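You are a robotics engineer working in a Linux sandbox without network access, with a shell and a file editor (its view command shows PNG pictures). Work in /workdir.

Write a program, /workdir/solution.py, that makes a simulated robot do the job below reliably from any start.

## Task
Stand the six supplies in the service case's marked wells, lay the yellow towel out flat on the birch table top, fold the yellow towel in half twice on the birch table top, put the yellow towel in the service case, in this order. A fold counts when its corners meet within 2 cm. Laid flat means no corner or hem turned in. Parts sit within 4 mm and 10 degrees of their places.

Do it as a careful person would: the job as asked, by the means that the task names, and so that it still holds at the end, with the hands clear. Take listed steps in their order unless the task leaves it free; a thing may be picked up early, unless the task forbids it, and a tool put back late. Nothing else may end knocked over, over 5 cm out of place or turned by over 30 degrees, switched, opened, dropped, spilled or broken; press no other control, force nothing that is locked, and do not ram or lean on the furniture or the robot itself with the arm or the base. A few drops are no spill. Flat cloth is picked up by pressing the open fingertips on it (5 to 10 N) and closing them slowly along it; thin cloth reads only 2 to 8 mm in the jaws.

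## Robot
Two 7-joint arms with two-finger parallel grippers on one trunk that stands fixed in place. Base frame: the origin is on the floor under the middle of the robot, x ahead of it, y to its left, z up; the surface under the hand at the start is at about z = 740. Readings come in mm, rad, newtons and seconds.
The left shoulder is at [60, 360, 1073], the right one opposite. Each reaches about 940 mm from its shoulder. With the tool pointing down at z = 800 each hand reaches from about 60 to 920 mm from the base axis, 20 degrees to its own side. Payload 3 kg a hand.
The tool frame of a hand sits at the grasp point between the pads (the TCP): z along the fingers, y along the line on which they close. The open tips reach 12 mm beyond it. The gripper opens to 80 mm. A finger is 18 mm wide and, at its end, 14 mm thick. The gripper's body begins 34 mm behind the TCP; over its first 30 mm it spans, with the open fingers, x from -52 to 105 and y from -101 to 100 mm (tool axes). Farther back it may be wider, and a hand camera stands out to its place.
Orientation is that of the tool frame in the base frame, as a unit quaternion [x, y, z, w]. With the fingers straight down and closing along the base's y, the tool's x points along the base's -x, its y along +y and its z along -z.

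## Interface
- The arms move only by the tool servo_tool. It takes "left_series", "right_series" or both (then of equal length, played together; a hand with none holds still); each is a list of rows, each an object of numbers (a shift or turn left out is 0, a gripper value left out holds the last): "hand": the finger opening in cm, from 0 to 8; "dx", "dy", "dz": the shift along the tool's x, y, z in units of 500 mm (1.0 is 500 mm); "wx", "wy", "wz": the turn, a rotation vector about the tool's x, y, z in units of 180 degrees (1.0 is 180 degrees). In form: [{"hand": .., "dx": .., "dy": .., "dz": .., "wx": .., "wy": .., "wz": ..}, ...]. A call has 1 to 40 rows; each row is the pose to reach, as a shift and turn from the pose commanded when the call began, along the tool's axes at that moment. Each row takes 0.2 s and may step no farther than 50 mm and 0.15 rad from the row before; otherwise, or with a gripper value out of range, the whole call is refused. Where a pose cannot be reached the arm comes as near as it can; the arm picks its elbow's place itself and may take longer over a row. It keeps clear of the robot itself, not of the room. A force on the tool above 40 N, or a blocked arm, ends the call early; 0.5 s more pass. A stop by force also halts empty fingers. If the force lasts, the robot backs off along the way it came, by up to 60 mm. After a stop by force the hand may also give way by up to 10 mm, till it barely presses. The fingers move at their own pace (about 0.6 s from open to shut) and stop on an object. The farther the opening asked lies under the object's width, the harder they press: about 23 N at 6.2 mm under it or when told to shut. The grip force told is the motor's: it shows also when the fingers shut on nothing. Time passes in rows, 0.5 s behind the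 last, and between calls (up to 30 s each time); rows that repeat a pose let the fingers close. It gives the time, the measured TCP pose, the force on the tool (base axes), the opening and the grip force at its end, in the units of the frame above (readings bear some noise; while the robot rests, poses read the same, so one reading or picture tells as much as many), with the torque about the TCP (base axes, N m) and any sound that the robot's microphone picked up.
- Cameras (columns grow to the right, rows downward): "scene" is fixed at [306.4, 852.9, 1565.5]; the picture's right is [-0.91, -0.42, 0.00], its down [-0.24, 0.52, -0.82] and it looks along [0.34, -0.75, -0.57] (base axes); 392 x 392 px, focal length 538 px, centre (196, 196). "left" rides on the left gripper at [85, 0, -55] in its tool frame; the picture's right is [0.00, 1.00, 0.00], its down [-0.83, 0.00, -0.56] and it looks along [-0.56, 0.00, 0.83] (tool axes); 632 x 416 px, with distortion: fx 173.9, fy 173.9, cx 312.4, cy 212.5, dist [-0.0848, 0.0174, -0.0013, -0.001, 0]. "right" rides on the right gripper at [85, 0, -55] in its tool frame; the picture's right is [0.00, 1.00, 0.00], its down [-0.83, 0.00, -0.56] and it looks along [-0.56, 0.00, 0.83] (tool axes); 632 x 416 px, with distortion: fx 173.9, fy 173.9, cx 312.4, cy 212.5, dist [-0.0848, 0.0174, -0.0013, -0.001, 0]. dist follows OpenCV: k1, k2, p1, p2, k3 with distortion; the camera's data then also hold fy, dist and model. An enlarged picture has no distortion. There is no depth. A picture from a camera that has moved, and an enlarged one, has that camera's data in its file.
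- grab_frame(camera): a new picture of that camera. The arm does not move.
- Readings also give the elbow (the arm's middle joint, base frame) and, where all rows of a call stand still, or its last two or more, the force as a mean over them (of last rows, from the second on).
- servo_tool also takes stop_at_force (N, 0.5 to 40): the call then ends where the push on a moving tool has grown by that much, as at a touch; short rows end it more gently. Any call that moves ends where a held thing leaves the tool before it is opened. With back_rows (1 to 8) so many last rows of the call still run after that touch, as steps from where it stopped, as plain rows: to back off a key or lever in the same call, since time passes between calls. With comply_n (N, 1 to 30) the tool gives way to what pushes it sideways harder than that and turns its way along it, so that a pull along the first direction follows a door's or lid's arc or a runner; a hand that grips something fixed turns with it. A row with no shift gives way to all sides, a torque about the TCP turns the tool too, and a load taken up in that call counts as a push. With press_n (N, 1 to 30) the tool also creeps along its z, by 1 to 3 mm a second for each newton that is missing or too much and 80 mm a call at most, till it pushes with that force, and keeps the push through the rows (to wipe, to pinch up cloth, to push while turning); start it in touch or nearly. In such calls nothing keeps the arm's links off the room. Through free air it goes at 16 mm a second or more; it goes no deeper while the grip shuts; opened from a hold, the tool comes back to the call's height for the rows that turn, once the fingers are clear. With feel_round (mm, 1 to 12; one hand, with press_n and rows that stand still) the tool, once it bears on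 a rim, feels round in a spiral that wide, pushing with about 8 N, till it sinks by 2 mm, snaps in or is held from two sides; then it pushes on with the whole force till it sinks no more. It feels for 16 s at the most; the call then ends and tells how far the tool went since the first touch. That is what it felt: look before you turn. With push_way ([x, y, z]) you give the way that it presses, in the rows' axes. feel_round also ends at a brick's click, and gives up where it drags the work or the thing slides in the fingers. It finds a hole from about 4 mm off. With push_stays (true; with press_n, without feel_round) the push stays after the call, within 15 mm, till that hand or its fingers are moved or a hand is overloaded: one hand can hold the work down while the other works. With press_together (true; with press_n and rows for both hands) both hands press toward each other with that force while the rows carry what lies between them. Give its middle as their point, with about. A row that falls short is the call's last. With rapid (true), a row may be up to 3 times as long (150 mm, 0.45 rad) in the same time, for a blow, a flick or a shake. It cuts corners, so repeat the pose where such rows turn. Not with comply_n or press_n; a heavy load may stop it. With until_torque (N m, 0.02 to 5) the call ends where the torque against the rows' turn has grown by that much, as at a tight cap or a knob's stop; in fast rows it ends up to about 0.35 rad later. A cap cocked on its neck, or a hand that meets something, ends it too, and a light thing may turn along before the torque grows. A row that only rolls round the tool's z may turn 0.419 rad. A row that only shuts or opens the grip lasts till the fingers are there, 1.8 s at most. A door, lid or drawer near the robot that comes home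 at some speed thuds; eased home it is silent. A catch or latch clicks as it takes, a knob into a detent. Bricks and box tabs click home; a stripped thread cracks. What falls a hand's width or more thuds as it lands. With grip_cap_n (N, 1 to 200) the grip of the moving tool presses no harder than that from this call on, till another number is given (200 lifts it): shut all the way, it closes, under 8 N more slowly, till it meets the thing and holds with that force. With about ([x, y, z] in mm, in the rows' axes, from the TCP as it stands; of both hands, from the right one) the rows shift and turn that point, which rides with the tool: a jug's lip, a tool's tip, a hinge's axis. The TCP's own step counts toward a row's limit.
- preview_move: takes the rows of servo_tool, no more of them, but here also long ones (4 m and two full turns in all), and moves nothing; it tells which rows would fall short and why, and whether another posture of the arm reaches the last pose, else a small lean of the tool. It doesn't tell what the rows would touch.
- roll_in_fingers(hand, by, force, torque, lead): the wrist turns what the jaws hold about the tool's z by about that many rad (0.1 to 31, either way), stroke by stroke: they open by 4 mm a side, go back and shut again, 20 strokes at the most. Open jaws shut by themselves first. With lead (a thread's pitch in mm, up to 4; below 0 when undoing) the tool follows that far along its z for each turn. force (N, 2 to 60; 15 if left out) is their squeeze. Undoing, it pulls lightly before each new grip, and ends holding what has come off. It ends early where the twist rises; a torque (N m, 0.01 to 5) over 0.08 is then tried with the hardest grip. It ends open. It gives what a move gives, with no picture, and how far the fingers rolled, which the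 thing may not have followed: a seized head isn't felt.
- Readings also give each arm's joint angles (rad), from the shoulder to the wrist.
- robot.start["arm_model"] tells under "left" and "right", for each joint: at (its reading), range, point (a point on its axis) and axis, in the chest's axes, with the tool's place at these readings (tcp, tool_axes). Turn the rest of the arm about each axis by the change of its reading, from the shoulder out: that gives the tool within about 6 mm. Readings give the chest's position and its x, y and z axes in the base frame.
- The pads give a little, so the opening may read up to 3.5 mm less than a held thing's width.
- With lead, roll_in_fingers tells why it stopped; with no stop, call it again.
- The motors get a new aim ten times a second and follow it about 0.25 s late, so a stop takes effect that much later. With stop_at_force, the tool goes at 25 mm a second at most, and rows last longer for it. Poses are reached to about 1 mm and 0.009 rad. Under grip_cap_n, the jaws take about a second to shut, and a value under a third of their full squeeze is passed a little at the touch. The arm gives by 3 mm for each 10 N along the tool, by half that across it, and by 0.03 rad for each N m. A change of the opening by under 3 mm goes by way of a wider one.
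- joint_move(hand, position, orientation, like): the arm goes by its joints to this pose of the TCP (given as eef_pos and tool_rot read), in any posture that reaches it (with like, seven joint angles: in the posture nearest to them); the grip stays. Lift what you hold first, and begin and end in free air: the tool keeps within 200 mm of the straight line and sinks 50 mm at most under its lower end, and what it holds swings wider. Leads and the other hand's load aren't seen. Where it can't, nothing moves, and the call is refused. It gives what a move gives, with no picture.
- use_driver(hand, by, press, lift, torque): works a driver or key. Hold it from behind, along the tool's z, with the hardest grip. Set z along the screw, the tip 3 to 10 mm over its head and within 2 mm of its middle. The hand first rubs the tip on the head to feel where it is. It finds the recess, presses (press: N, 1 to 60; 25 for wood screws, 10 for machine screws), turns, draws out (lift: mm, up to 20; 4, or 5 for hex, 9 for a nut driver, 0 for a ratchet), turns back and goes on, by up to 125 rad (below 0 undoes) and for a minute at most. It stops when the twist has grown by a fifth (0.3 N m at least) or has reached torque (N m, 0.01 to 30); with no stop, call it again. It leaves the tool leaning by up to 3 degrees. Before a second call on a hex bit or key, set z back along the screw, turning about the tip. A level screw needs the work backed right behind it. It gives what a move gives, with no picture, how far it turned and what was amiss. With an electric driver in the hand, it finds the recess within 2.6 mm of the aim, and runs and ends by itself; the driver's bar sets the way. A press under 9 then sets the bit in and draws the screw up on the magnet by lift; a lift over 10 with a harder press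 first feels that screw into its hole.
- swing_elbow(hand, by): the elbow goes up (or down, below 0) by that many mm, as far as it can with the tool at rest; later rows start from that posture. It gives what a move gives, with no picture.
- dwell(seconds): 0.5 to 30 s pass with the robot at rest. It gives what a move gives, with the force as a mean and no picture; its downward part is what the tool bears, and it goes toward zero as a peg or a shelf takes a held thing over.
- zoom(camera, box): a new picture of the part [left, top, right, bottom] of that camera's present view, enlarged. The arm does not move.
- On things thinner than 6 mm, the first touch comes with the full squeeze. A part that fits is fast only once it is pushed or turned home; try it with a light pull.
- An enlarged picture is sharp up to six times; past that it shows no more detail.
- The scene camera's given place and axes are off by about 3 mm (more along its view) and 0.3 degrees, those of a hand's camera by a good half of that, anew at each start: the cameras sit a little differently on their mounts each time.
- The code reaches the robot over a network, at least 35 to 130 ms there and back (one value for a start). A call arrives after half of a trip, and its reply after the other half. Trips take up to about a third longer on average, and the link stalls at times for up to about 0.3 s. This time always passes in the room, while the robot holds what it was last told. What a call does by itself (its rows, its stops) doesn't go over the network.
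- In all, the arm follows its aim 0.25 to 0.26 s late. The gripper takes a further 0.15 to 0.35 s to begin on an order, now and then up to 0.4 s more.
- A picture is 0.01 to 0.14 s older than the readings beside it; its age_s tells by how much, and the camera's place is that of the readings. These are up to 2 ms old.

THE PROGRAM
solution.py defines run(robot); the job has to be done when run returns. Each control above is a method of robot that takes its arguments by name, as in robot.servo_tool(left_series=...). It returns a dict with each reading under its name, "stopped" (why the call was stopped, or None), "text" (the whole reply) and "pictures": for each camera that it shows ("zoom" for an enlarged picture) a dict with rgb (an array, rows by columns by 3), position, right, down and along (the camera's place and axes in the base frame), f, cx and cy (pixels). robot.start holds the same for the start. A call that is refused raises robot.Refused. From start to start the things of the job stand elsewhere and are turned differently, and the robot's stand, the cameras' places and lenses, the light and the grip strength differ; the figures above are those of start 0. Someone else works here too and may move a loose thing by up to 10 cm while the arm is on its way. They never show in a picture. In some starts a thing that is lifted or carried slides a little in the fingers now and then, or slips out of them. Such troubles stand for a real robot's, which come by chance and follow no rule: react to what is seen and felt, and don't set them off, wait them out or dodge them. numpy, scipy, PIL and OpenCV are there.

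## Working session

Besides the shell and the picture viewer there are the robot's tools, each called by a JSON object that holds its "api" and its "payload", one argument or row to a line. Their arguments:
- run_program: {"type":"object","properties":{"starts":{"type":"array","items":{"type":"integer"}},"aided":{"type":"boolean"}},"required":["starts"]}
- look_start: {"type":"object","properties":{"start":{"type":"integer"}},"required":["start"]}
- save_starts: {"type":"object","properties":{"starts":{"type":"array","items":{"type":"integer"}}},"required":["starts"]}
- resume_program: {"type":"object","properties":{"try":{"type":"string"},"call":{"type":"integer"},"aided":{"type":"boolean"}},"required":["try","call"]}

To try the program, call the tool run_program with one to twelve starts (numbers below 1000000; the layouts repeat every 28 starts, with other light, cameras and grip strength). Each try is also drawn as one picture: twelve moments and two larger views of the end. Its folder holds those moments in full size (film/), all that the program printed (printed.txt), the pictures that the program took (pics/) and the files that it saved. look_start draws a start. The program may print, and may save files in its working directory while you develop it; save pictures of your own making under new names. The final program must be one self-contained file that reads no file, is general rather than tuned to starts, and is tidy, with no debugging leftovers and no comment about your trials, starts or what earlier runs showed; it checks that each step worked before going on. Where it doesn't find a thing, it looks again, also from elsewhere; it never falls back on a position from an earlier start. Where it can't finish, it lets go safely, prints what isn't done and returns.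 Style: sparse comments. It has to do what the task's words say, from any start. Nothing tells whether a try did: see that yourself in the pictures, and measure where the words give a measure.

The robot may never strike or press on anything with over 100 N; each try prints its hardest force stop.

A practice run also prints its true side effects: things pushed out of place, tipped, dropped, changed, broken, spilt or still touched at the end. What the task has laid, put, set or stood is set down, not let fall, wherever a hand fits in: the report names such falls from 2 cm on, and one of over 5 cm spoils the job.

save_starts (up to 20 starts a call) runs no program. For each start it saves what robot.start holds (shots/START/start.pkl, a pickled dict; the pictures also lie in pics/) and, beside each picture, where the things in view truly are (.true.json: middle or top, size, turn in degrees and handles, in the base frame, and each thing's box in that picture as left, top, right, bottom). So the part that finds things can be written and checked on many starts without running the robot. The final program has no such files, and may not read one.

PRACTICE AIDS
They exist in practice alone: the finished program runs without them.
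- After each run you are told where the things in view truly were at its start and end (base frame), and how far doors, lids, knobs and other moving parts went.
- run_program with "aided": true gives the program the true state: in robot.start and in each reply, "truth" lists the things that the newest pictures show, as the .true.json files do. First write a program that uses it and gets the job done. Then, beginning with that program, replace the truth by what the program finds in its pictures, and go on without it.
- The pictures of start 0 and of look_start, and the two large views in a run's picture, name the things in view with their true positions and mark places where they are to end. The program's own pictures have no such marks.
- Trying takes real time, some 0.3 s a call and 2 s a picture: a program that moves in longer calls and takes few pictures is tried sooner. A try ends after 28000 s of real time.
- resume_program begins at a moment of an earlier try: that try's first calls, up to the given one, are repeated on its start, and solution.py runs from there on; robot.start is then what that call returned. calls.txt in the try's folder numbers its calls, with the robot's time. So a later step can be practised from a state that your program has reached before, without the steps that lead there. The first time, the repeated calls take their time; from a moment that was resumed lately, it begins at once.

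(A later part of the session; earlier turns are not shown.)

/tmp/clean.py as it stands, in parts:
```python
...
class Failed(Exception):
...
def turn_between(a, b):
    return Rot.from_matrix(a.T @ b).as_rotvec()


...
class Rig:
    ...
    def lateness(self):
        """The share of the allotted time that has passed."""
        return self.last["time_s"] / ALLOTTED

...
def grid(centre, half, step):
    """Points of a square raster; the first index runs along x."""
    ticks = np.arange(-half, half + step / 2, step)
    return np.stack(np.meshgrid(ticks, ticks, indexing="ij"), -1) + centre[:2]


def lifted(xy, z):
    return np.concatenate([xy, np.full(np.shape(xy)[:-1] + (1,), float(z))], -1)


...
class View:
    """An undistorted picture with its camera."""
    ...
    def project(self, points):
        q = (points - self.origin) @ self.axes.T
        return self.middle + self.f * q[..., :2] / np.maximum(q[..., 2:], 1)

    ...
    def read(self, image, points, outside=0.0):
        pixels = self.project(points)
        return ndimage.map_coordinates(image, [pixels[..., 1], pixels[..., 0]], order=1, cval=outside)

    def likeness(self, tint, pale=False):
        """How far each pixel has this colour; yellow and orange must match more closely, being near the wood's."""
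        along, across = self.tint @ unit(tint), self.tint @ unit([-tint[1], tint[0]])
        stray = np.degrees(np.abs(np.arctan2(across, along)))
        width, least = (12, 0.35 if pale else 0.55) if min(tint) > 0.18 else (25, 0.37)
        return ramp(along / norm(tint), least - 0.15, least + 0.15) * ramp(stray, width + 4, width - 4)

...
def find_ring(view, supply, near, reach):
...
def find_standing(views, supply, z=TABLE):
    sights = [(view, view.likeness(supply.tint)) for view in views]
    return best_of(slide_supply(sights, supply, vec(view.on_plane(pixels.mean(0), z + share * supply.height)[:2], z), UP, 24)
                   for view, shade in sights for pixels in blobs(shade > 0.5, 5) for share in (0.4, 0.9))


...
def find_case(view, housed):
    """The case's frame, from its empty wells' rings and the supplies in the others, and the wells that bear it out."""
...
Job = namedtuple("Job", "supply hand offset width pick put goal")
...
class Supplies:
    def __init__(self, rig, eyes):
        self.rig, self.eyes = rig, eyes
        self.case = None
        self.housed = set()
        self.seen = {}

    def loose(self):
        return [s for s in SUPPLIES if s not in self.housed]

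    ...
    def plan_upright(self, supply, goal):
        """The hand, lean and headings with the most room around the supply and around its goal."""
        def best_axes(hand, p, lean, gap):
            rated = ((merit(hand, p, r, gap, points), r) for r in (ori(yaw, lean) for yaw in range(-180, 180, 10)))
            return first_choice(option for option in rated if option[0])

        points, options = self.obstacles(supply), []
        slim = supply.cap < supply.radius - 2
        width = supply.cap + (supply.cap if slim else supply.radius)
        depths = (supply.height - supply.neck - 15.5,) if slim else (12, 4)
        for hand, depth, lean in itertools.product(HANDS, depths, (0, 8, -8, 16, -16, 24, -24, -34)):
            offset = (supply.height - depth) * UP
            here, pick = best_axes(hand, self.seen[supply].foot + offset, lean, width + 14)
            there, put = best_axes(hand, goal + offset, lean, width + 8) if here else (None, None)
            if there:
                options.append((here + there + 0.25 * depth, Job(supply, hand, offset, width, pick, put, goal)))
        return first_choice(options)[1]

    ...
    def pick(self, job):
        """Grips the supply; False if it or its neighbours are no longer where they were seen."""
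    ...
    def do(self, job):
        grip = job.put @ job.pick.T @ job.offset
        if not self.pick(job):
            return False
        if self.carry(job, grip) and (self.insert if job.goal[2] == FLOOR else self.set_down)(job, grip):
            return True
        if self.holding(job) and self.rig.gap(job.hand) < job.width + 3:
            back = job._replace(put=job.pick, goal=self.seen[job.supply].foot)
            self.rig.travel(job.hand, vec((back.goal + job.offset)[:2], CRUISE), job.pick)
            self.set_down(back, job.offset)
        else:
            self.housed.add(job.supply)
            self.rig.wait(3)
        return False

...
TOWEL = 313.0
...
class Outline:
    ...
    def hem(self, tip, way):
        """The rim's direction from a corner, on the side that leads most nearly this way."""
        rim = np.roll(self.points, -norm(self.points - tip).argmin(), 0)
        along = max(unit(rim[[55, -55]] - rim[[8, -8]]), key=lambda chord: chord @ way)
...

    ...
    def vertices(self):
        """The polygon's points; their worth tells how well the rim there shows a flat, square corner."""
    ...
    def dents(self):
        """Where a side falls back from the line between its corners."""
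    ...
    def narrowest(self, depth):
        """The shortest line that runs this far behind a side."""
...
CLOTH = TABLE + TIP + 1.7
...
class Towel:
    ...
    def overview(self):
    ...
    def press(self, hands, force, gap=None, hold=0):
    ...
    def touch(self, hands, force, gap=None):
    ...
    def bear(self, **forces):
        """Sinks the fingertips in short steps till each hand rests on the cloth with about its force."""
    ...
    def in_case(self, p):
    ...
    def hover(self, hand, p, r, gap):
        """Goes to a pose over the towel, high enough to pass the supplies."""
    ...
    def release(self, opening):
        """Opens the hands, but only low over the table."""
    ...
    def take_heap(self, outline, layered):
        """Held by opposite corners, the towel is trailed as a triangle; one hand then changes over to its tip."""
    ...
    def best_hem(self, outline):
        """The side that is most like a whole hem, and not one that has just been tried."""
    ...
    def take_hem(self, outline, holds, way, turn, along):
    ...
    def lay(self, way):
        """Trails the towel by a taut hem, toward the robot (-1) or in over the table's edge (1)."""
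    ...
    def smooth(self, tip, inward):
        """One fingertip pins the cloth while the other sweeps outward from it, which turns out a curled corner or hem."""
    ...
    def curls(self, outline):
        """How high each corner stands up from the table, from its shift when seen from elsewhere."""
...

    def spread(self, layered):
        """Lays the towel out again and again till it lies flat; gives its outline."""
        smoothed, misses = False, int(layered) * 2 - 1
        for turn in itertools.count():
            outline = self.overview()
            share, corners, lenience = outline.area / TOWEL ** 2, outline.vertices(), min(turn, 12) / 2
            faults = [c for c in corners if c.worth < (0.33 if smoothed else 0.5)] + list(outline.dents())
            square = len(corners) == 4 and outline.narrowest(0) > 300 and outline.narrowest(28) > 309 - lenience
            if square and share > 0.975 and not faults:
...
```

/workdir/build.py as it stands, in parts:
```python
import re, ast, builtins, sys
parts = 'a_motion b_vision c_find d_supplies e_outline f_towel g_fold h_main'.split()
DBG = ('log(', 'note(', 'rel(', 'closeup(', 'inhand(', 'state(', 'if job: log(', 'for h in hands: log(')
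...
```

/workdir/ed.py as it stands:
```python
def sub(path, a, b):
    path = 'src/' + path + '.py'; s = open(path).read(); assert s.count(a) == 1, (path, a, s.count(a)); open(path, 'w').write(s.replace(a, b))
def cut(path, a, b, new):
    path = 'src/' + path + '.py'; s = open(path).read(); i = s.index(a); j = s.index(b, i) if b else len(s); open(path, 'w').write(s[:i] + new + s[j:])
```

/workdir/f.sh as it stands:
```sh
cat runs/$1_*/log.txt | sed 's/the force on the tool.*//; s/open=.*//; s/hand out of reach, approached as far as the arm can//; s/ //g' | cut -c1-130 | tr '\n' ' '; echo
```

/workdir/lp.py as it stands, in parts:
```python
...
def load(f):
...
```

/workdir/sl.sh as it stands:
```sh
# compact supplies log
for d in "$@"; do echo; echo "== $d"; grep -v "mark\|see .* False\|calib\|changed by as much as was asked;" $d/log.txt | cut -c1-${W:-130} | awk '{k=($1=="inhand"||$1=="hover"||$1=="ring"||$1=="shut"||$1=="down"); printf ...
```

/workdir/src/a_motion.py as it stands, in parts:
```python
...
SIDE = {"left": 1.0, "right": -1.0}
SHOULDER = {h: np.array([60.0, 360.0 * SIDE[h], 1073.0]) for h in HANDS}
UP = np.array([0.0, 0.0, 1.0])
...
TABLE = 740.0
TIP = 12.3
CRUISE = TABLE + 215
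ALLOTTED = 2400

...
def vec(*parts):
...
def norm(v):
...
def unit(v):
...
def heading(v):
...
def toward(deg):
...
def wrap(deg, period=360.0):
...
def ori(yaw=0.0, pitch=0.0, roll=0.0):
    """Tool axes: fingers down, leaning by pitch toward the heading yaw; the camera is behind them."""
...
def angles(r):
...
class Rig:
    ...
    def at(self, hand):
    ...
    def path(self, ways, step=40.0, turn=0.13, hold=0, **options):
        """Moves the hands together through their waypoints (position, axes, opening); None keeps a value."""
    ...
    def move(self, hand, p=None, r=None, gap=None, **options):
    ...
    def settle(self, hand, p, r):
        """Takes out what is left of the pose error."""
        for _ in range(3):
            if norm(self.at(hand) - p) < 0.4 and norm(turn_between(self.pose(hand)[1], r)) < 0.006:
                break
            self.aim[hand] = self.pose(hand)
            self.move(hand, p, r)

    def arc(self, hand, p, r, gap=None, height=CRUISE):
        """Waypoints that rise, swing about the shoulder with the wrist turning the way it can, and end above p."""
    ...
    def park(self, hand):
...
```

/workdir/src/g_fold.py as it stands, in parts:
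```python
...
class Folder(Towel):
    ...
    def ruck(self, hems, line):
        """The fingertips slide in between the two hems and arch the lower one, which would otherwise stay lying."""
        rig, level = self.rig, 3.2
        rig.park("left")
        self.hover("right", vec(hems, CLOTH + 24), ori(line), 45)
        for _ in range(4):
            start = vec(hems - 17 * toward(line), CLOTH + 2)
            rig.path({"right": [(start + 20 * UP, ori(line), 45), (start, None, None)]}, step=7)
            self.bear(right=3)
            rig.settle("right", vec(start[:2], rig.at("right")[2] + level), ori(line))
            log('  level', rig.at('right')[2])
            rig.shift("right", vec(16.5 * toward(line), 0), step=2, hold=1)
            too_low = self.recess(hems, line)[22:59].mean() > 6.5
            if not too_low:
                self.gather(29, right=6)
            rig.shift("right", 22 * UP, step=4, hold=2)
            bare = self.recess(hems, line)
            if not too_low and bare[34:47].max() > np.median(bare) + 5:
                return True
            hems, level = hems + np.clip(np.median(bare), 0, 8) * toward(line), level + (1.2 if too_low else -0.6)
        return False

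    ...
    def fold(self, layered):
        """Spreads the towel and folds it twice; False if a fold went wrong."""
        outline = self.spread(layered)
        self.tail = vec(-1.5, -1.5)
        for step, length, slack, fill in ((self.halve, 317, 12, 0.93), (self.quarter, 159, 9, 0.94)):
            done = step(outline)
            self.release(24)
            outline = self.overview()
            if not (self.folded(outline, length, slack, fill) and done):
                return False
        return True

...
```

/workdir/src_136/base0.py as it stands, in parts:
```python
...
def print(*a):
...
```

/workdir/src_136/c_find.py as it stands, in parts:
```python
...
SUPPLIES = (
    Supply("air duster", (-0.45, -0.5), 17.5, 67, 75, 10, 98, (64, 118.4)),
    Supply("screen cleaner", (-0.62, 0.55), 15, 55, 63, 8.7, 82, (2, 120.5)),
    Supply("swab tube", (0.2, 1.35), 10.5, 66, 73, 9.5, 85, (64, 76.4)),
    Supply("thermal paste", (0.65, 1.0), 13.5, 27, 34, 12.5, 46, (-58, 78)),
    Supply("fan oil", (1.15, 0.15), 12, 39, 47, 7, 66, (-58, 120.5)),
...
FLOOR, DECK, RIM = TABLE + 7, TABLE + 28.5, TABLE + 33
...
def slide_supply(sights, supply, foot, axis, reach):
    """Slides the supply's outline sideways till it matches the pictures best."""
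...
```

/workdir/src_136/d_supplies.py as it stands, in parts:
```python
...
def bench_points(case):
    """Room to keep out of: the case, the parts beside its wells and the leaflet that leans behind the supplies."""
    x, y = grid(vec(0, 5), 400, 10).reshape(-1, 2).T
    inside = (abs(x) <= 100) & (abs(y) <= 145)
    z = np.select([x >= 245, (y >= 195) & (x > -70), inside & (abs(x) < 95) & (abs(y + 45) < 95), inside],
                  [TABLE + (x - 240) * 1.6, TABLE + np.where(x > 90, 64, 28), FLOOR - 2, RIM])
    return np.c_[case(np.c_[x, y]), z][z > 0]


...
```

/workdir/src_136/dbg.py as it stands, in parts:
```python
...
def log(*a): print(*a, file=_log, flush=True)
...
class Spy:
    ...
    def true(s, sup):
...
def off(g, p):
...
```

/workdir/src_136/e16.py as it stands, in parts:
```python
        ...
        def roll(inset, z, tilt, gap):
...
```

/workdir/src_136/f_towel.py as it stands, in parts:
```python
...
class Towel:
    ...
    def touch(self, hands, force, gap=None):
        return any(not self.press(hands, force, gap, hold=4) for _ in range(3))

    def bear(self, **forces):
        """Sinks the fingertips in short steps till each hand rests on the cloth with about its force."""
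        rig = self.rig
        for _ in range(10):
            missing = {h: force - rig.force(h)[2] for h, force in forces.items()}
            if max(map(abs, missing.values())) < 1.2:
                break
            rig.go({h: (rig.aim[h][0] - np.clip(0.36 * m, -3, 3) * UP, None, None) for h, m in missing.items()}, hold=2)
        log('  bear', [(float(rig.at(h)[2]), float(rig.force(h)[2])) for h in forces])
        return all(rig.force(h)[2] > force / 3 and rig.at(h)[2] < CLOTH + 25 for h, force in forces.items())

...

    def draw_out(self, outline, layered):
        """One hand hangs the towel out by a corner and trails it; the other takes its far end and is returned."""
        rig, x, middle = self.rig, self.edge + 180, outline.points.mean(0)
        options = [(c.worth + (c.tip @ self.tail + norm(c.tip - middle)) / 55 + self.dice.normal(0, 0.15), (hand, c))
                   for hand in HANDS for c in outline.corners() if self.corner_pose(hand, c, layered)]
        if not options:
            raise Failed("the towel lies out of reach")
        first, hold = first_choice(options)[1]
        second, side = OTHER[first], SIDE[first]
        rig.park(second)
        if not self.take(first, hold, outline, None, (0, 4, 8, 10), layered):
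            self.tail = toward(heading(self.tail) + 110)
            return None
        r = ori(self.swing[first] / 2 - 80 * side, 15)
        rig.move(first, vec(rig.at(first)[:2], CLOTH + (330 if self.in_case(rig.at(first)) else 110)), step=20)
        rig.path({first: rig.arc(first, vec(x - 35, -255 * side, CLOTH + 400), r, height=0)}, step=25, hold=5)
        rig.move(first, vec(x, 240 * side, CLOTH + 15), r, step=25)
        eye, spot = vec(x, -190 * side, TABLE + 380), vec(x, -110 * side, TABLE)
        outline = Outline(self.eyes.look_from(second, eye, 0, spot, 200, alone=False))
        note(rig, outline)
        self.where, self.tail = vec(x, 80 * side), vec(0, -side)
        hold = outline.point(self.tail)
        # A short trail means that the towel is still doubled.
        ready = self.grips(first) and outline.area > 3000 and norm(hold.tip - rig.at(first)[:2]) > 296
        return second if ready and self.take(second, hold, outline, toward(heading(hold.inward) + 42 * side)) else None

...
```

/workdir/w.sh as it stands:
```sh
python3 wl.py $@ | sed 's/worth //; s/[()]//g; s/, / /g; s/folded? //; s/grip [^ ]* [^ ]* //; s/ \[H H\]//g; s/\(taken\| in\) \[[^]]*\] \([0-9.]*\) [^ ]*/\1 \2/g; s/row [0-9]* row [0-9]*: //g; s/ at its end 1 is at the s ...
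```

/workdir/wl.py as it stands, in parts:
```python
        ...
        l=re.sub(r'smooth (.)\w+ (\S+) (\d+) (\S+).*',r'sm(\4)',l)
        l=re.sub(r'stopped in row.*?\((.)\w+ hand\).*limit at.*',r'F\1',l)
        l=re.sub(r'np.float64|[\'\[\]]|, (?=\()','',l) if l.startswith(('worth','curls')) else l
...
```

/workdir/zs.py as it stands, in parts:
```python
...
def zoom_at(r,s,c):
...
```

{"api": "run_program", "payload": {
  "starts": [2],
  "aided": true
}}

```text
start 2: the program ran to its end; ended at 89 s after 71 calls; force stops 0; side effects: none; picture: runs/137_start2/film.png
truly, at the start (base frame, mm): air duster can middle [805.0, 205.0, 789.0], turned -64.0 degrees; screen cleaner bottle middle [754.0, 69.0, 781.0], turned 169.0 degrees; foam swab tube middle [799.0, 270.0, 782.0], turned -26.0 degrees; thermal paste jar middle [711.0, -44.0, 763.0], turned -108.0 degrees; fan oil bottle middle [814.0, 135.0, 773.0], turned -86.0 degrees; solder coil tube middle [792.0, 16.0, 776.0], turned -65.0 degrees; yellow towel middle [572.0, -133.0, 759.0], its own corners [[688.0, -130.0, 744.0], [641.0, -169.0, 741.0], [538.0, -218.0, 741.0], [514.0, -4.0, 741.0]], 29% lying open; birch table top top [661.0, 65.0, 740.0], turned 90.0 degrees; service case top [621.0, 97.0, 747.0], turned 90.0 degrees; tube shield middle [739.0, 355.0, 771.0], turned -90.0 degrees; service case middle [621.0, 140.0, 756.0], turned -90.0 degrees; fuse cap middle [683.0, 355.0, 753.0], turned -90.0 degrees; amplifier knob middle [627.0, 355.0, 749.0], turned -110.0 degrees; amplifier knob middle [571.0, 355.0, 749.0], turned -65.0 degrees; tube shield middle [795.0, 355.0, 771.0], turned -90.0 degrees; amplifier knob middle [627.0, 415.0, 749.0], turned -30.0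 degrees
truly, at the end (base frame, mm): air duster can middle [805.0, 205.0, 789.0], turned -64.0 degrees; screen cleaner bottle middle [754.0, 69.0, 781.0], turned 169.0 degrees; foam swab tube middle [799.0, 270.0, 782.0], turned -26.0 degrees; thermal paste jar middle [711.0, -44.0, 763.0], turned -108.0 degrees; fan oil bottle middle [814.0, 135.0, 773.0], turned -86.0 degrees; solder coil tube middle [792.0, 16.0, 776.0], turned -65.0 degrees; yellow towel middle [572.0, -133.0, 759.0], its own corners [[688.0, -130.0, 744.0], [641.0, -169.0, 741.0], [538.0, -218.0, 741.0], [514.0, -4.0, 741.0]], 29% lying open; birch table top top [661.0, 65.0, 740.0], turned 90.0 degrees; service case top [621.0, 97.0, 747.0], turned 90.0 degrees; tube shield middle [739.0, 355.0, 771.0], turned -90.0 degrees; service case middle [621.0, 140.0, 756.0], turned -90.0 degrees; fuse cap middle [683.0, 355.0, 753.0], turned -90.0 degrees; amplifier knob middle [627.0, 355.0, 749.0], turned -110.0 degrees; amplifier knob middle [571.0, 355.0, 749.0], turned -65.0 degrees; tube shield middle [795.0, 355.0, 771.0], turned -90.0 degrees; amplifier knob middle [627.0, 415.0, 749.0], turned -30.0 degrees
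```

```bash
cd /workdir && cat runs/137_*/log.txt | cut -c1-180
```

```text
still 0.2 0.0 0.0 0.0 0.0
up.2 -0.0 0.7 -0.1 -0.2 0.9 -0.2 -0.2 -0.3 0.8 -0.3
up.5 -0.5 0.6 -0.5 -0.5 0.6 -0.6 0.5 -0.6 1.1 -0.6
dn.5 -0.8 0.7 0.4 -0.4 0.7 -0.7 0.1 0.7 -0.7 0.6
alt3 0.2 -0.7 0.6 0.3 -0.6 0.0 0.7 0.0 -0.8 0.1
slide -0.7 0.4 -0.1 -0.2 0.2 -0.1 -0.2 0.8 -0.6 0.5 -0.1 -0.6 0.9 -0.4
slide4 0.3 0.0 -0.1 -0.5 0.0 0.3 0.0 -0.2 0.1 0.1
```

```bash
cd /workdir && python3 - <<'E'
from ed import *
sub('f_towel','''        r = ori(self.swing[first] / 2 - 80 * side, 15)
        rig.move(first, vec(rig.at(first)[:2], CLOTH + (330 if self.in_case(rig.at(first)) else 110)), step=20)
        rig.path({first: rig.arc(first, vec(x - 35, -255 * side, CLOTH + 400), r, height=0)}, step=25, hold=5)
        rig.move(first, vec(x, 240 * side, CLOTH + 15), r, step=25)
''','''        self.trail(first, x)
''')
sub('f_towel','''    def draw_out(self, outline, layered):
        """One hand hangs the towel out by a corner and trails it; the other takes its far end and is returned."""
''','''    def trail(self, hand, x):
        """Lifts the towel till it hangs clear of the case, then lets it down along the front of the table."""
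        rig, side, shoulder = self.rig, SIDE[hand], SHOULDER[hand][:2]
        start, r = rig.at(hand)[:2], ori(self.swing[hand] / 2 - 80 * side, 15)
        aloft = vec(shoulder + np.clip(norm(start - shoulder) - 40, 400, 650) * unit(start - shoulder), CLOTH + 440)
        rig.path({hand: [(vec(start, CLOTH + 110), None, None), (aloft, ori(angles(rig.aim[hand][1])[0]), None)]}, step=22)
        rig.path({hand: rig.arc(hand, vec(x - 20, np.clip(aloft[1], -100, 100), aloft[2]), r)}, step=28)
        rig.path({hand: rig.arc(hand, vec(x - 25, -255 * side, CLOTH + 390), r)}, step=22, hold=6)
        rig.move(hand, vec(x, 240 * side, CLOTH + 15), r, step=25)

    def draw_out(self, outline, layered):
        """One hand trails the towel by a corner; the other takes its far end and is returned."""
''')
sub('f_towel','''        return any(not self.press(hands, force, gap, hold=4) for _ in range(3))
''','''        return not self.press(hands, force, gap, hold=4) or self.bear(gap, **dict.fromkeys(hands, force))
''')
sub('f_towel','def bear(self, **forces):','def bear(self, gap=None, **forces):')
sub('f_towel','* UP, None, None) for h, m in missing.items()}, hold=2)','* UP, None, gap) for h, m in missing.items()}, hold=2)')
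sub('f_towel','''        for _ in range(3):
            if self.touch(hands, force, opening) and not''','''        # Near its shoulder an arm is too stiff to come down quickly.
        if any(norm(self.rig.at(h)[:2] - SHOULDER[h][:2]) < 370 for h in hands):
            self.bear(**dict.fromkeys(hands, force))
        for _ in range(3):
            if self.touch(hands, force, opening) and not''')
sub('d_supplies','''    return np.c_[case(np.c_[x, y]), z][z > 0]
''','''    tops = np.c_[case(np.c_[x, y]), z]
    return np.vstack([tops[z > 0], tops[z == RIM] - 22 * UP])
''')
cut('g_fold','''        rig, level = self.rig, 3.2
''','''            too_low = ''','''        rig, level = self.rig, TABLE + TIP + 3
        rig.park("left")
        self.hover("right", vec(hems, CLOTH + 24), ori(line), 45)
        for _ in range(4):
            # Short moves hold the height best.
            for back, above in ((22, 20), (22, 4), (21, 0), (17, 0), (13, 0), (7, 0), (0.5, 0)):
                rig.move("right", vec(hems - back * toward(line), level + above), ori(line), 45, step=2 + above, hold=1)
                log('  level', rig.at('right')[2])
''')
sub('g_fold','(1.2 if too_low else -0.6)','(0.8 if too_low else -0.5)')
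sub('g_fold','(self.quarter, 159, 9, 0.94)','(self.quarter, 159, 9, 0.949)')
sub('a_motion','ALLOTTED = 2400','ALLOTTED = 3600')
E
grep -n "def ruck" -A22 src/g_fold.py; grep -n "^RIM\|^FLOOR\|^DECK\|RIM =" src/c_find.py; grep -h -B3 "passed its limit" runs/136_*/log.txt runs/130_*/log.txt runs/129_*/log.txt | grep -A1 "seen" | grep -B1 passed | sed 's/stopped in row//; s/ hand.*//; s/  seen//' | tr -s ' \n' ' ' | cut -c1-1200
```

```text
74:    def ruck(self, hems, line):
75-        """The fingertips slide in between the two hems and arch the lower one, which would otherwise stay lying."""
76-        rig, level = self.rig, TABLE + TIP + 3
77-        rig.park("left")
78-        self.hover("right", vec(hems, CLOTH + 24), ori(line), 45)
79-        for _ in range(4):
80-            # Short moves hold the height best.
81-            for back, above in ((22, 20), (22, 4), (21, 0), (17, 0), (13, 0), (7, 0), (0.5, 0)):
82-                rig.move("right", vec(hems - back * toward(line), level + above), ori(line), 45, step=2 + above, hold=1)
83-                log('  level', rig.at('right')[2])
84-            too_low = self.recess(hems, line)[22:59].mean() > 6.5
85-            if not too_low:
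86-                self.gather(29, right=6)
87-            rig.shift("right", 22 * UP, step=4, hold=2)
88-            bare = self.recess(hems, line)
89-            if not too_low and bare[34:47].max() > np.median(bare) + 5:
90-                return True
91-            hems, level = hems + np.clip(np.median(bare), 0, 8) * toward(line), level + (0.8 if too_low else -0.5)
92-        return False
93-
94-    def take_ridge(self, middle, line, width):
95-        """Pinches up both ends of the middle line, and lets it down again if the lower hem has not come along."""
96-        def pose(z, *gaps):
11:FLOOR, DECK, RIM = TABLE + 7, TABLE + 28.5, TABLE + 33
 [ 320. -156.] c0:2 [264] 1 (right -- [504. 112.] c1:1 [172] 6 (left -- [ 351. -294.] c3:1 [389] 1 (right -- [ 351. -297.] c3:2 [633] 1 (right -- [ 348. -362.] c1:1 [273] 1 (right -- [304. 150.] c2:5 [426] 1 (left -- [258. 26.] c0:2 [271] 5 (left -- [ 322. -339.] c1:6 [263] 5 (right -- [ 320. -340.] c1:5 [276] 5 (right -- [ 322. -338.] c1:6 [296] 1 (right -- [327. -33.] c1:6 [540] 5 (right -- [335. -99.] c1:0 [204] 1 (right -- [257. 3.] c0:4 [229] 1 (left -- [504. 65.] c1:40 [23] 16 (left -- [ 324. -346.] c1:4 [267] 1 (right -- [ 335. -337.] c2:2 [226] 5 (right -- [322. -42.] c0:2 [71] 1 (right -- [ 330. -108.] c0:2 [382] 1 (right 
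```

```bash
cd /workdir && python3 - <<'E'
from ed import *
cut('f_towel','    def spread(self, layered):',None,'''    def lay_anew(self, outline, layered, turn_over):
        share, (worth, hem) = outline.area / TOWEL ** 2, self.best_hem(outline)
        hopeful = hem and (worth > -0.6 if share > 0.7 else share > 0.52 and worth > 0.6 and hem.way < 0)
        way = self.take_hem(outline, *hem) if hopeful else self.take_heap(outline, layered)
        if way:
            self.lay(-way if turn_over else way)
        self.release(62)

    def spread(self, layered):
        """Lays the towel out again and again till it lies flat; gives its outline."""
        smoothed, misses, tucks, crosswise = False, int(layered) * 2 - 1, 0, [vec(0, 1), vec(0, -1)]
        for turn in itertools.count():
            outline = self.overview()
            share, corners, lenience = outline.area / TOWEL ** 2, outline.vertices(), min(turn, 12) / 2
            faults = [c for c in corners if c.worth < (0.33 if smoothed else 0.5)] + list(outline.dents())
            log('  worth', [(off(self.rig, c.tip), round(float(c.worth), 1)) for c in corners], len(faults), round(outline.narrowest(0)), round(outline.narrowest(28)))
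            square = len(corners) == 4 and outline.narrowest(0) > 300 and outline.narrowest(28) > 309 - lenience
            if square and share > 0.975 and not faults:
                heights = self.curls(outline).clip(0)
                near_left, near_right, far_right, _ = np.roll(heights, -np.argmax([c.tip @ [-1, 1] for c in corners]))
                # Curled corners would prop the folded towel open, least so at the far left: a quarter turn moves them on.
                if near_left + 0.6 * far_right + 0.3 * near_right > 10 + lenience:
                    self.tried = crosswise * 2
                else:
                    faults = [] if smoothed else list(itertools.compress(corners, heights > 17))
                    if not faults:
                        return outline
            smoothed = bool(faults) and share > 0.92 and not smoothed
            if smoothed:
                for tip, inward, _ in faults:
                    self.smooth(tip, inward)
                continue
            if self.rig.lateness() > 1:
                raise Failed("the time ran out")
            tucked = bool(faults) and share > 0.985
            if tucked:
                # A tip that stays turned under has to trail over the table's edge, as near corners do, or else come on top.
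                self.tried = crosswise * 2 if faults[0].tip[0] > outline.middle[0] else []
            tucks, misses = tucks + tucked, misses + 1 if share < 0.45 or not turn else 0
            self.lay_anew(outline, misses % 3 == 2, tucked and tucks % 5 == 0)
''')
E
python3 build.py /tmp/clean.py; for s in 29 63 36 31 43 44 70; do sh w.sh 136 $s | sed 's/ c[0-3]:.* [0-9] [0-9]* [0-9]* / /; s/curls.*//; s/\[[0-9. ]*\] 0.9.. pairs.*//; s/[rl]6:[23]\.. //g; s/taut \([0-9]*\) [0-9.]* [0-9.]*/T\1/; s/z=[^ ]*//; s/edge.*//' | tr -s ' \n' ' ' | sed 's/\[[0-9]*\] /|/g' | cut -c1-620; echo; done
```

```text
undefined {'trouble'}
unused defs []
1567 lines
== runs/136_start29 |0.220 l0.08:2.3 |0.463 T356 [0 H] |0.482 |0.488 l3.5:0.1 l6:0.0 l10:2.9 T219 [0 H] |0.544 r0.11:2.5 |0.428 T379 [H 0] |0.553 |0.561 r3.5:2.7 T291 |0.979 hem 1 -2 309 T268 |0.978 |0.505 |0.502 |0.258 |0.258 |0.259 |0.251 [161.4 165.9] 0.92 pairs=[5,11,9,12,13,11] END 433 

== runs/136_start63 |0.214 l0.11:2.7 |0.323 |0.321 r0.11:3.4 |0.494 T358 [H 0] |0.479 |0.500 r3.5:2.7 T298 |1.016 smc1:2 |1.013 |0.510 |0.507 |0.262 [162.3 162.9] 0.97 pairs=[5,14,10,4,14,4] case array[623. -60.] np.float640.48 6 |0.262 |0.262 [162.6 162.8] 0.97 pairs=[6,14,9,5,14,5] taken 5.1 pairs=[5,13,9,5,13,4] in 4.8 pairs=[4,12,8,4,11,5] |0.261 

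== runs/136_start36 |0.239 l0.11:1.9 |0.506 T364 [0 H] |0.508 l3.5:1.6 T238 |0.969 hem 1 -4 309 l6:11.2 T288 |0.994 hem -1 4 309 T291 |1.006 |0.508 [160.1 320.2] 0.97 pairs=[16,2,310,318,318,310] strip [-25.4 -65.7] 0.3 |0.505 |0.262 |0.262 |0.262 |0.263 

== runs/136_start31 |0.299 l0.06:1.5 |0.352 r6:1.8 T397 [0 0] |0.548 |0.546 l3.5:2.2 T264 [H 0] |0.948 smc1:9 smc0:144 |0.950 hem 1 -3 310 T294 |1.011 smc1:3 |1.007 |0.503 [160.6 319.4] 0.96 pairs=[315,316,3,2,318,313] strip [-22.3 -65.4] -0.2 |0.501 |0.261 |0.261 |0.261 [162.4 164.2] 0.96 pairs=[15,5,10,2,7,14] taken 3.0 pairs=[13,6,8,4,8,12] in 3.0 pairs=[4,4,3,3,5,5] |0.258 

== runs/136_start43 |0.194 l0.11:1.7 |0.449 T371 [0 H] |0.542 |0.554 l3.5:2.9 T273 |0.647 l0.11:3.2 |0.474 T376 [-22 H] |0.605 |0.610 l3.5:0.2 |Fl T290 |1.001 |0.507 |0.504 |0.260 |0.260 |0.260 |0.267 [165.4 166.5] 0.95 pairs=[5,4,2,5,4,5] END 422 

== runs/136_start44 |0.274 r0.06:2.7 |0.444 T359 [H 22] |0.650 |0.637 r3.5:2.7 T284 |1.008 |1.011 |0.505 |0.501 |0.260 |0.260 |0.260 |0.266 

== runs/136_start70 |0.209 l0.11:3.3 |0.344 |Fr T362 [0 H] |0.524 |0.538 l3.5:0.2 |Fl T291 |0.999 smc1:14 smc3:4 |0.994 hem 1 -3 310 T292 |1.020 smc1:3 smc3:3 |1.013 |0.508 |0.505 |0.261 |0.261 |0.261 |0.269 
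```

```bash
cd /workdir && for d in runs/136_*; do echo -n "${d: -2}: t0=$(grep -m1 '^view' $d/log.txt | grep -o 't=[0-9]*' | head -1) "; grep -B2 "curls" $d/log.txt | grep -o "open=.*top=[0-9]*" | tr '\n' ' '; echo; done; sed -n '1,/^edge/p' runs/136_start63/log.txt | grep -vE "^  see|inhand|mark|ring|hover|calib" | sed 's/stopped in row//; s/; the commanded.*//; s/the force on the tool//; s/ p=.*gap=/ gap=/; s/ gf.*//; s/changed by as much as was asked/ch/; s/np.float64//; s/array//' | tr -s ' \n' ' ' | cut -c1-3000
```

```text
29: t0=t=245 open=0.98 top=754 
31: t0=t=296 open=0.98 top=747 
36: t0=t=252 open=1.0 top=754 
37: t0=t=287 
38: t0=t=214 
40: t0=t=224 open=1.0 top=746 open=0.98 top=751 
43: t0=t=286 open=0.99 top=751 
44: t0=t=198 open=0.99 top=751 open=0.99 top=753 
45: t0=t=275 open=1.0 top=757 
62: t0=t=227 open=0.98 top=754 open=0.99 top=753 open=0.98 top=753 
63: t0=t=760 open=0.98 top=751 
70: t0=t=246 open=0.99 top=747 
case (([621.1, -60.2]), (0.02)) 5 air duster right [ 0. 0. 90.] [50. 8. 0.] [60. 8. 0.] [685. 58. 747.] shut t=42.7 gap=20.5 [36] 17 (right hand): ch down -0.7 screen cleaner right [ 0. 0. 78.] [30. -0. 0.] [70. -0. 0.] [623. 60. 747.] shut t=71.1 gap=16.6 [58] 17 (right hand): ch down 0.5 swab tube right [ 0. 0. 73.] [70. 16. 0.] [80. 16. -0.] [685. 15. 747.] shut t=100.9 gap=20.0 [80] 11 (right hand): ch down 18.2 down 8.1 down -0.9 thermal paste left [ 0. 0. 42.] [150. -16. 0.] [ 0. -16. 0.] [563. 16. 747.] case (([622.2, -59.8]), (0.05)) 5 thermal paste left [ 0. 0. 42.] [150. -16. 0.] [ 0. -16. 0.] [564. 18. 747.] case (([622.4, -59.8]), (0.16)) 5 thermal paste left [ 0. 0. 42.] [150. -16. 0.] [ 0. -16. 0.] [564. 18. 747.] case (([621.6, -59.7]), (0.07)) 5 thermal paste left [ 0. 0. 42.] [150. -16. 0.] [ 0. -16. 0.] [564. 18. 747.]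 case (([621.9, -59.8]), (0.1)) 5 thermal paste left [ 0. 0. 42.] [150. -16. 0.] [ 0. -16. 0.] [564. 18. 747.] case (([621.8, -59.9]), (0.15)) 5 thermal paste left [ 0. 0. 42.] [150. -16. 0.] [ 0. -16. 0.] [564. 18. 747.] case (([622.1, -59.5]), (0.1)) 5 thermal paste left [ 0. 0. 42.] [150. -16. 0.] [ 0. -16. 0.] [564. 18. 747.] case (([621.9, -59.9]), (0.08)) 5 thermal paste left [ 0. 0. 42.] [150. -16. 0.] [ 0. -16. 0.] [564. 18. 747.] case (([622.4, -59.7]), (0.14)) 5 thermal paste left [ 0. 0. 42.] [150. -16. 0.] [ 0. -16. 0.] [564. 18. 747.] case (([621.8, -59.5]), (0.1)) 5 thermal paste left [ 0. 0. 42.] [150. -16. 0.] [ 0. -16. 0.] [564. 18. 747.] case (([622.2, -59.6]), (0.12)) 5 thermal paste left [ 0. 0. 42.] [150. -16. 0.] [ 0. -16. 0.] [564. 18. 747.] case (([622. , -60.3]), (0.13)) 5 thermal paste left [ 0. 0. 42.] [150. -16. 0.] [ 0. -16. 0.] [564. 18. 747.] case (([621.8, -59.8]), (0.15)) 5 thermal paste left [ 0. 0. 42.] [150. -16. 0.] [ 0. -16. 0.] [564. 18. 747.] [234] left hand out of reach, approached as far as the arm can: row 14 (row 14: the arm is stretched; short by 6.0 mm and 0.122 rad) case (([622.2, -59.6]), (0.14)) 5 thermal paste left [ 0. 0. 42.] [150. -16. 0.] [ 0. -16. 0.] [564. 18. 747.] case (([621.9, -59.8]), (0.13)) 5 thermal paste left [ 0. 0. 42.] [150. -16. 0.] [ 0. -16. 0.] [564. 18. 747.] case (([622. , -59.7]), (0.14)) 5 thermal paste left [ 0. 0. 42.] [150. -16. 0.] [ 0. -16. 0.] [564. 18. 747.] case (([622. , -59.9]), (0.12)) 5 thermal paste left [ 0. 0. 42.] [150. -16. 0.] [ 0. -16. 0.] [564. 18. 747.] case (([621.8, -60. ]), (0.13)) 5 thermal paste left [ 0. 0. 42.] [150. -16. 0.] [ 0. -16. 0.] [564. 18. 747.] case (([622.3, -59.6]), (0.1)) 5 thermal paste left [ 0. 0. 42.] [150. -16. 0.] [ 0. -16. 0.] [564. 18. 747.] case (([621.9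, -60. ]), (0.08)) 5 thermal paste left [ 0. 0. 42.] [150. -16. 0.] [ 0. -16. 0.] [564. 18. 747.] shut t=639.1 gap=23.8 [337] 17 (left hand): ch down 0.1 fan oil right [ 0. 0. 62.] [40. -0. 0.] [70. -0. 0.] [564. 61. 747.] shut t=679.7 gap=13.5 [361] 18 (right hand): ch down -0.1 solder tube left [ 0. 0. 60.] [-40. 24. 0.] [70. 24. 0.] [623. 
```

```bash
cd /workdir && grep -A7 -m2 "^thermal paste" runs/136_start63/log.txt | cut -c1-150; sed -n '88,112p' runs/136_start63/calls.txt | grep zoom | tr '\n' ' '; python3 zs.py 6 220 220 136:63:$(sed -n '88,112p' runs/136_start63/calls.txt | grep zoom | cut -d' ' -f1 | head -6 | paste -sd,); sed -n '/^def slide_supply/,/^def find_fallen/p;/^def .*score/,/^$/p' src/c_find.py; grep -n "^def " src/c_find.py
```

```text
thermal paste left [ 0.  0. 42.] [150. -16.   0.] [  0. -16.   0.] [563.  16. 747.]
   mark air duster True [0.68]
   mark screen cleaner True [0.69]
   mark swab tube True [0.7]
   mark thermal paste False []
   mark fan oil False [0.96]
   mark solder tube False [0.96]
case (array([622.2, -59.8]), np.float64(0.05)) 5
--
thermal paste left [ 0.  0. 42.] [150. -16.   0.] [  0. -16.   0.] [564.  18. 747.]
   mark air duster True [0.68]
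   mark screen cleaner True [0.68]
   mark swab tube True [0.7]
   mark thermal paste False []
   mark fan oil False [0.96]
   mark solder tube False [0.95]
case (array([622.4, -59.8]), np.float64(0.16)) 5
88 130.4 s zoom 90 137.5 s zoom 92 141.2 s zoom 94 144.0 s zoom 96 148.4 s zoom 98 150.1 s zoom 100 157.3 s zoom 102 164.3 s zoom 104 167.4 s zoom 106 169.4 s zoom 108 173.8 s zoom 110 175.2 s zoom 112 182.3 s zoom def ring_score(view, shade, supply, places):
    circle = toward(np.arange(0, 360, 10)).T
    total = 0
    for extra, weight in ((2.3, 1), (-1.2, -1), (5.8, -1)):
        total = total + weight * view.read(shade, lifted(places[..., None, :] + (supply.radius + extra) * circle, DECK))
    return np.clip(total, 0, 1).mean(-1)

def outline_score(sights, supply, foot, axis, margin, shifts=0):
    score = 0
    for view, shade in sights:
        points, normals = colour_edges(view, supply, foot, axis)
        inside, outside = (view.read(shade, foot + shifts + points + way * margin * normals) for way in (-1, 1))
        score = score + (inside * (1 - outside)).mean(-1) / len(sights)
    return score

def slide_supply(sights, supply, foot, axis, reach):
    """Slides the supply's outline sideways till it matches the pictures best."""
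    for half, step, margin in ((reach, 3, 4), (4, 1, 1.8), (1.2, 0.2, 0.9)):
        shifts = lifted(grid(np.zeros(2), half, step).reshape(-1, 1, 2), 0)
        score = outline_score(sights, supply, foot, axis, margin, shifts)
        foot = foot + shifts[score > score.max() - 0.005, 0].mean(0)
    return Sighting(outline_score(sights, supply, foot, axis, 1.8), foot, axis)


def turn_supply(sights, supply, middle, yaw, rise):
    """Fits place and direction in space, which takes two views."""
    def pose(v):
        axis = vec(toward(v[3]) * np.cos(np.radians(v[4])), np.sin(np.radians(v[4])))
        return v[:3] - axis * supply.height / 2, axis

    best = vec(middle, yaw, rise)
    for margin in (5, 3, 1.8):
        simplex = np.vstack([best, best + 1.6 * margin * np.eye(5)])
        best = optimize.minimize(lambda v: -outline_score(sights, supply, *pose(v), margin), best, method="Nelder-Mead",
                                 options={"initial_simplex": simplex, "maxfev": 110}).x
    return Sighting(outline_score(sights, supply, *pose(best), 1.8), *pose(best))


def best_of(sightings):
    return max(sightings, key=lambda s: s.score, default=Sighting(0.0, None, None))


def find_standing(views, supply, z=TABLE):
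    sights = [(view, view.likeness(supply.tint)) for view in views]
    return best_of(slide_supply(sights, supply, vec(view.on_plane(pixels.mean(0), z + share * supply.height)[:2], z), UP, 24)
                   for view, shade in sights for pixels in blobs(shade > 0.5, 5) for share in (0.4, 0.9))


def find_fallen(views, supply):
34:def ring_score(view, shade, supply, places):
42:def ring_shade(view, supply):
47:def find_ring(view, supply, near, reach):
56:def colour_edges(view, supply, foot, axis):
76:def outline_score(sights, supply, foot, axis, margin, shifts=0):
85:def slide_supply(sights, supply, foot, axis, reach):
94:def turn_supply(sights, supply, middle, yaw, rise):
108:def best_of(sightings):
112:def find_standing(views, supply, z=TABLE):
118:def find_fallen(views, supply):
138:def find_case(view, housed):
```

View /workdir/v/a.png

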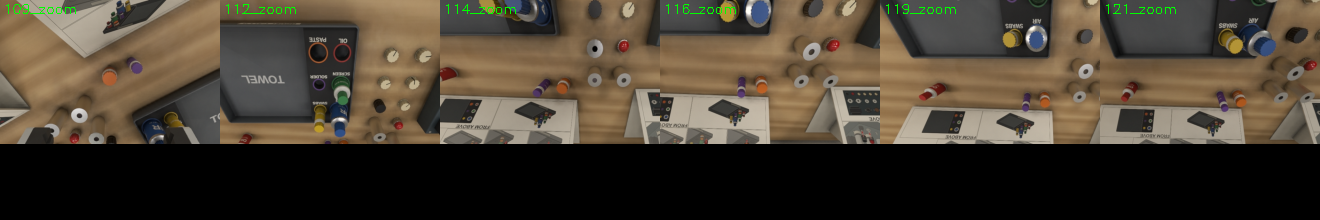

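```bash
cd /workdir && sed -n '1,33p;56,75p' src/c_find.py; grep "see thermal" runs/136_start63/log.txt | head -3; cat > t1.py <<'E'
from st import *
d='runs/136_start63'
for c in (88,100,112):
    f=zoom_at('136','63',c); cam=json.load(open(f[:-4]+'.json')); cam['rgb']=cv2.imread(f)[...,::-1].copy(); cam['position']=vec(cam['position'])
    m=re.search(r'calib left \[(.*?)\] \[(.*?)\]',open(d+'/log.txt').read())
    v=View(cam,vec([float(a) for a in m[1].split()]),vec([float(a) for a in m[2].split()]))
    s=[s for s in SUPPLIES if 'paste' in s.name][0]; sh=v.likeness(s.tint)
    p=v.project(vec(822,79,786)).astype(int)
    print(slide_supply([(v,sh)],s,vec(822,79,740),UP,6)[:2], slide_supply([(v,v.likeness(s.tint,True))],s,vec(822,79,740),UP,6)[0], v.tint[p[1],p[0]], s.tint, m[2])
c=np.s_[p[1]-60:p[1]+60,p[0]-60:p[0]+60]
cv2.imwrite('v/a.png',cv2.resize(np.hstack([v.rgb[c][...,::-1],np.uint8(np.dstack([sh[c]*255]*3))]),None,fx=2,fy=2))
E
python3 t1.py
```

```text
Supply = namedtuple("Supply", "name tint radius label neck cap height well")
SUPPLIES = (
    Supply("air duster", (-0.45, -0.5), 17.5, 67, 75, 10, 98, (64, 118.4)),
    Supply("screen cleaner", (-0.62, 0.55), 15, 55, 63, 8.7, 82, (2, 120.5)),
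    Supply("swab tube", (0.2, 1.35), 10.5, 66, 73, 9.5, 85, (64, 76.4)),
    Supply("thermal paste", (0.65, 1.0), 13.5, 27, 34, 12.5, 46, (-58, 78)),
    Supply("fan oil", (1.15, 0.15), 12, 39, 47, 7, 66, (-58, 120.5)),
    Supply("solder tube", (0.42, -0.63), 9, 53, 60, 8, 72, (2, 76.5)),
)
Sighting = namedtuple("Sighting", "score foot axis")
FLOOR, DECK, RIM = TABLE + 7, TABLE + 28.5, TABLE + 33


class Frame:
    """A place and a heading on the table."""

    def __init__(self, origin, yaw):
        self.origin, self.yaw = vec(origin)[:2], yaw
        self.axes = np.array([toward(yaw), toward(yaw + 90)])

    def __call__(self, *local):
        return self.origin + np.asarray(local[0] if len(local) == 1 else local, float) @ self.axes

    def local(self, points):
        return (np.asarray(points)[..., :2] - self.origin) @ self.axes.T

    @classmethod
    def through(cls, local, world):
        a, b = (np.asarray(p, float) @ [1, 1j] for p in (local, world))
        yaw = np.degrees(np.angle(np.sum((b - b.mean()) * np.conj(a - a.mean()))))
        return cls(np.mean(world, 0) - cls((0, 0), yaw)(np.mean(local, 0)), yaw)


def colour_edges(view, supply, foot, axis):
    """Points on the outline of a supply's label and cap, with their outward directions."""
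    sight = unit(foot + axis * supply.height / 2 - view.origin)
    side = unit(np.cross(axis, sight))
    front = np.cross(axis, side)
    turn = np.radians(np.linspace(-75, 75, 9))[:, None]
    spoke, tangent = np.cos(turn) * front + np.sin(turn) * side, np.cos(turn) * side - np.sin(turn) * front
    upward = unit(np.cross(tangent, sight))
    upward *= np.sign(upward @ axis)[:, None]
    points, normals = [], []
    for radius, low, high, near in ((supply.radius, 5, supply.label, 1),
                                    (supply.cap, supply.neck + 1, supply.height, np.sign(sight @ axis))):
        points += [radius * spoke + low * axis, near * radius * spoke + high * axis]
        normals += [-upward, upward]
        for way in (side, -side):
            points.append(radius * way + np.linspace(low + 2, high - 2, 9)[:, None] * axis)
            normals.append(np.tile(way, (9, 1)))
    return np.vstack(points), np.vstack(normals)


  see thermal paste find_standing 0.62 ([1.8, 1.1], np.float64(740.0), array([0., 0., 1.]))
  see thermal paste find_standing 0.6 ([1.0, 0.4], np.float64(740.0), array([0., 0., 1.]))
  see thermal paste find_standing 0.58 ([0.5, 0.9], np.float64(740.0), array([0., 0., 1.]))
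(np.float64(0.25223815616958917), array([815.75333333,  84.76666667, 740.        ])) 0.319245670712903 [0.5822661 0.5877867] (0.65, 1.0) 0.01 0.  
(np.float64(0.21064856823932043), array([823.60344828,  82.43448276, 740.        ])) 0.2768266679562967 [0.5694449  0.54569435] (0.65, 1.0) 0.01 0.  
(np.float64(0.20780337845171454), array([815.02916667,  85.29583333, 740.        ])) 0.27059063055074667 [0.5722158 0.5447273] (0.65, 1.0) 0.01 0.  
```

View /workdir/v/a.png

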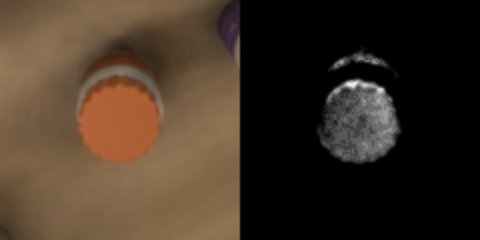

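```bash
cd /workdir && cat > t1.py <<'E'
from st import *
res={s.name:[] for s in SUPPLIES}
for d in sorted(glob.glob('runs/136_*')+glob.glob('runs/129_*')):
    L=open(d+'/log.txt').read(); n=int(d.split('start')[1])%28
    T={t['name']:t for f in glob.glob(f'shots/{n}/pics/*.true.json') for t in (lambda j:j if isinstance(j,list) else j.get('things',[]))(json.load(open(f)))}
    cast=np.mean([[float(a) for a in m.split()] for m in re.findall(r'calib left \[.*?\] \[(.*?)\]',L)],0)
    castr=np.mean([[float(a) for a in m.split()] for m in re.findall(r'calib right \[.*?\] \[(.*?)\]',L)],0)
    for s in SUPPLIES:
        m=re.search(rf'(?m)^{s.name} (\w+) .*(?:\n.*)*?\n shut t=(\S+)',L)
        if not m: continue
        cs=[int(l.split()[0]) for l in open(d+'/calls.txt') if 'zoom' in l and float(l.split()[1])<float(m[2])][-2:]
        for c in cs[:1]:
            f=zoom_at(*d[5:].split('_start'),c); cam=json.load(open(f[:-4]+'.json')); cam['rgb']=cv2.imread(f)[...,::-1].copy(); cam['position']=vec(cam['position'])
            v=View(cam,np.zeros(3),cast if m[1]=='left' else castr); S=find_standing([v],s)
            if S.foot is None: continue
            t=np.array([np.median(v.read(v.tint[...,k],lifted(grid(S.foot,4,1),740+s.height))) for k in (0,1)])
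            res[s.name].append((round(wrap(heading(t)-heading(s.tint))),round(norm(t)/norm(s.tint)*10),round(S.score*10)))
for k,r in res.items(): print(k,' '.join('%d/%d/%d'%x for x in sorted(r)))
E
python3 t1.py
```

```text
air duster -1/9/7 -1/10/7 0/8/7 0/8/7 0/9/7 0/9/7 0/9/8 0/9/8 1/9/7 1/9/7 1/9/7 1/9/8 1/9/8 1/9/8 2/8/7 2/9/8 5/8/8
screen cleaner -1/8/8 0/8/8 1/9/8 1/10/8 2/8/7 2/8/8 2/9/8 2/9/8 2/9/8 2/10/8 2/10/8 2/10/8 2/10/8 2/10/9 3/10/8 3/10/8 3/10/8 3/10/9
swab tube -4/6/7 -3/6/7 -3/7/8 -2/8/9 -2/8/9 -1/8/9 -1/8/9 -1/9/8 -1/9/8 -1/9/8 -1/9/9 -1/9/9 -1/9/9 -1/9/9 -1/9/9 0/9/8 0/9/9 0/9/9
thermal paste -12/6/5 -12/7/3 -12/7/4 -10/7/4 -10/7/5 -9/7/5 -8/8/6 -8/8/7 -7/8/6 -6/8/6 -6/8/6 -5/8/6 -5/9/6 -4/9/5 -4/9/6 -4/9/6 -4/9/6 -3/9/6
fan oil -2/8/7 -2/8/7 -2/8/8 -2/9/7 -2/9/7 -2/9/8 -2/9/8 -1/8/7 -1/9/7 -1/9/7 -1/9/8 -1/9/8 -1/9/8 -1/9/8 -1/9/8 -1/9/8 -1/9/8 0/9/8
solder tube -3/6/8 -2/8/7 -2/9/8 -2/9/9 -2/9/9 -2/9/9 -1/8/8 -1/8/9 -1/9/8 -1/9/9 -1/10/8 -1/10/9 0/8/8 0/9/9 0/10/9 1/8/8 1/9/9 3/8/9
```

```bash
cd /workdir && python3 - <<'E'
from ed import *
sub('c_find','(0.65, 1.0)','(0.73, 0.88)')
sub('d_supplies','''        self.seen = {}

''','''        self.seen = {}
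        self.missed = []

''')
sub('d_supplies','''                options.append((here + there + 0.25 * depth, Job(''','''                repeats = sum(job.supply == supply and norm(turn_between(job.pick, pick)) < 0.2 for job in self.missed)
                options.append((here + there + 0.25 * depth - 2 * repeats, Job(''')
sub('d_supplies','''        if not self.pick(job):
            return False
''','''        if not self.pick(job):
            self.missed.append(job)
            return False
''')
E
python3 build.py /tmp/clean.py; sed -i 's/    for s in SUPPLIES:/    for s in SUPPLIES[3:4]:/' t1.py; python3 t1.py | grep paste; cat > t2.py <<'E'
from st import *
out=[]
for d in sorted(glob.glob('runs/136_*')+glob.glob('runs/129_*')):
    L=open(d+'/log.txt').read(); cast=vec([float(a) for a in re.search(r'calib left \[.*?\] \[(.*?)\]',L)[1].split()])
    z=[int(l.split()[0]) for l in open(d+'/calls.txt') if 'zoom' in l]; k=2+L[:L.index('case (array')].count('case None')
    def V(c):
        f=zoom_at(*d[5:].split('_start'),c); cam=json.load(open(f[:-4]+'.json')); cam['rgb']=cv2.imread(f)[...,::-1].copy(); cam['position']=vec(cam['position']); return View(cam,np.zeros(3),cast)
    v=V(z[k]); case,ag=find_case(v,set()); s=SUPPLIES[3]; o=s._replace(tint=(.65,1.))
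    vs=[V(z[k+1]),V(z[k+2])]
    out.append('%d:%.2f/%.2f %.2f/%.2f'%(len(ag),*[find_ring(v,q,case(s.well),6)[1] for q in (o,s)],*[find_standing(vs,q).score for q in (o,s)]))
print(' | '.join(out))
E
python3 t2.py
```

```text
undefined {'trouble'}
unused defs []
1570 lines
thermal paste -6/7/5 -5/7/6 -5/7/6 -3/7/6 -3/8/7 -3/8/7 -1/8/7 -1/8/7 -1/8/7 0/8/7 1/8/7 2/9/6 2/9/7 2/9/7 2/9/7 2/9/7 3/9/7 3/9/7
5:0.06/0.79 0.28/0.29 | 5:0.20/0.93 0.63/0.70 | 5:0.47/0.91 0.54/0.53 | 5:0.06/0.77 0.19/0.19 | 5:0.25/0.92 0.58/0.67 | 5:0.02/0.73 0.56/0.65 | 5:0.19/0.88 0.66/0.70 | 5:0.29/0.87 0.71/0.74 | 5:0.22/0.87 0.77/0.77 | 5:0.34/0.91 0.65/0.68 | 5:0.13/0.89 0.66/0.74 | 5:0.27/0.93 0.76/0.78 | 5:0.17/0.86 0.45/0.45 | 5:0.43/0.94 0.64/0.70 | 5:0.73/0.96 0.18/0.18 | 5:0.20/0.89 0.65/0.68 | 5:0.04/0.75 0.61/0.66 | 5:0.25/0.93 0.05/0.06
```

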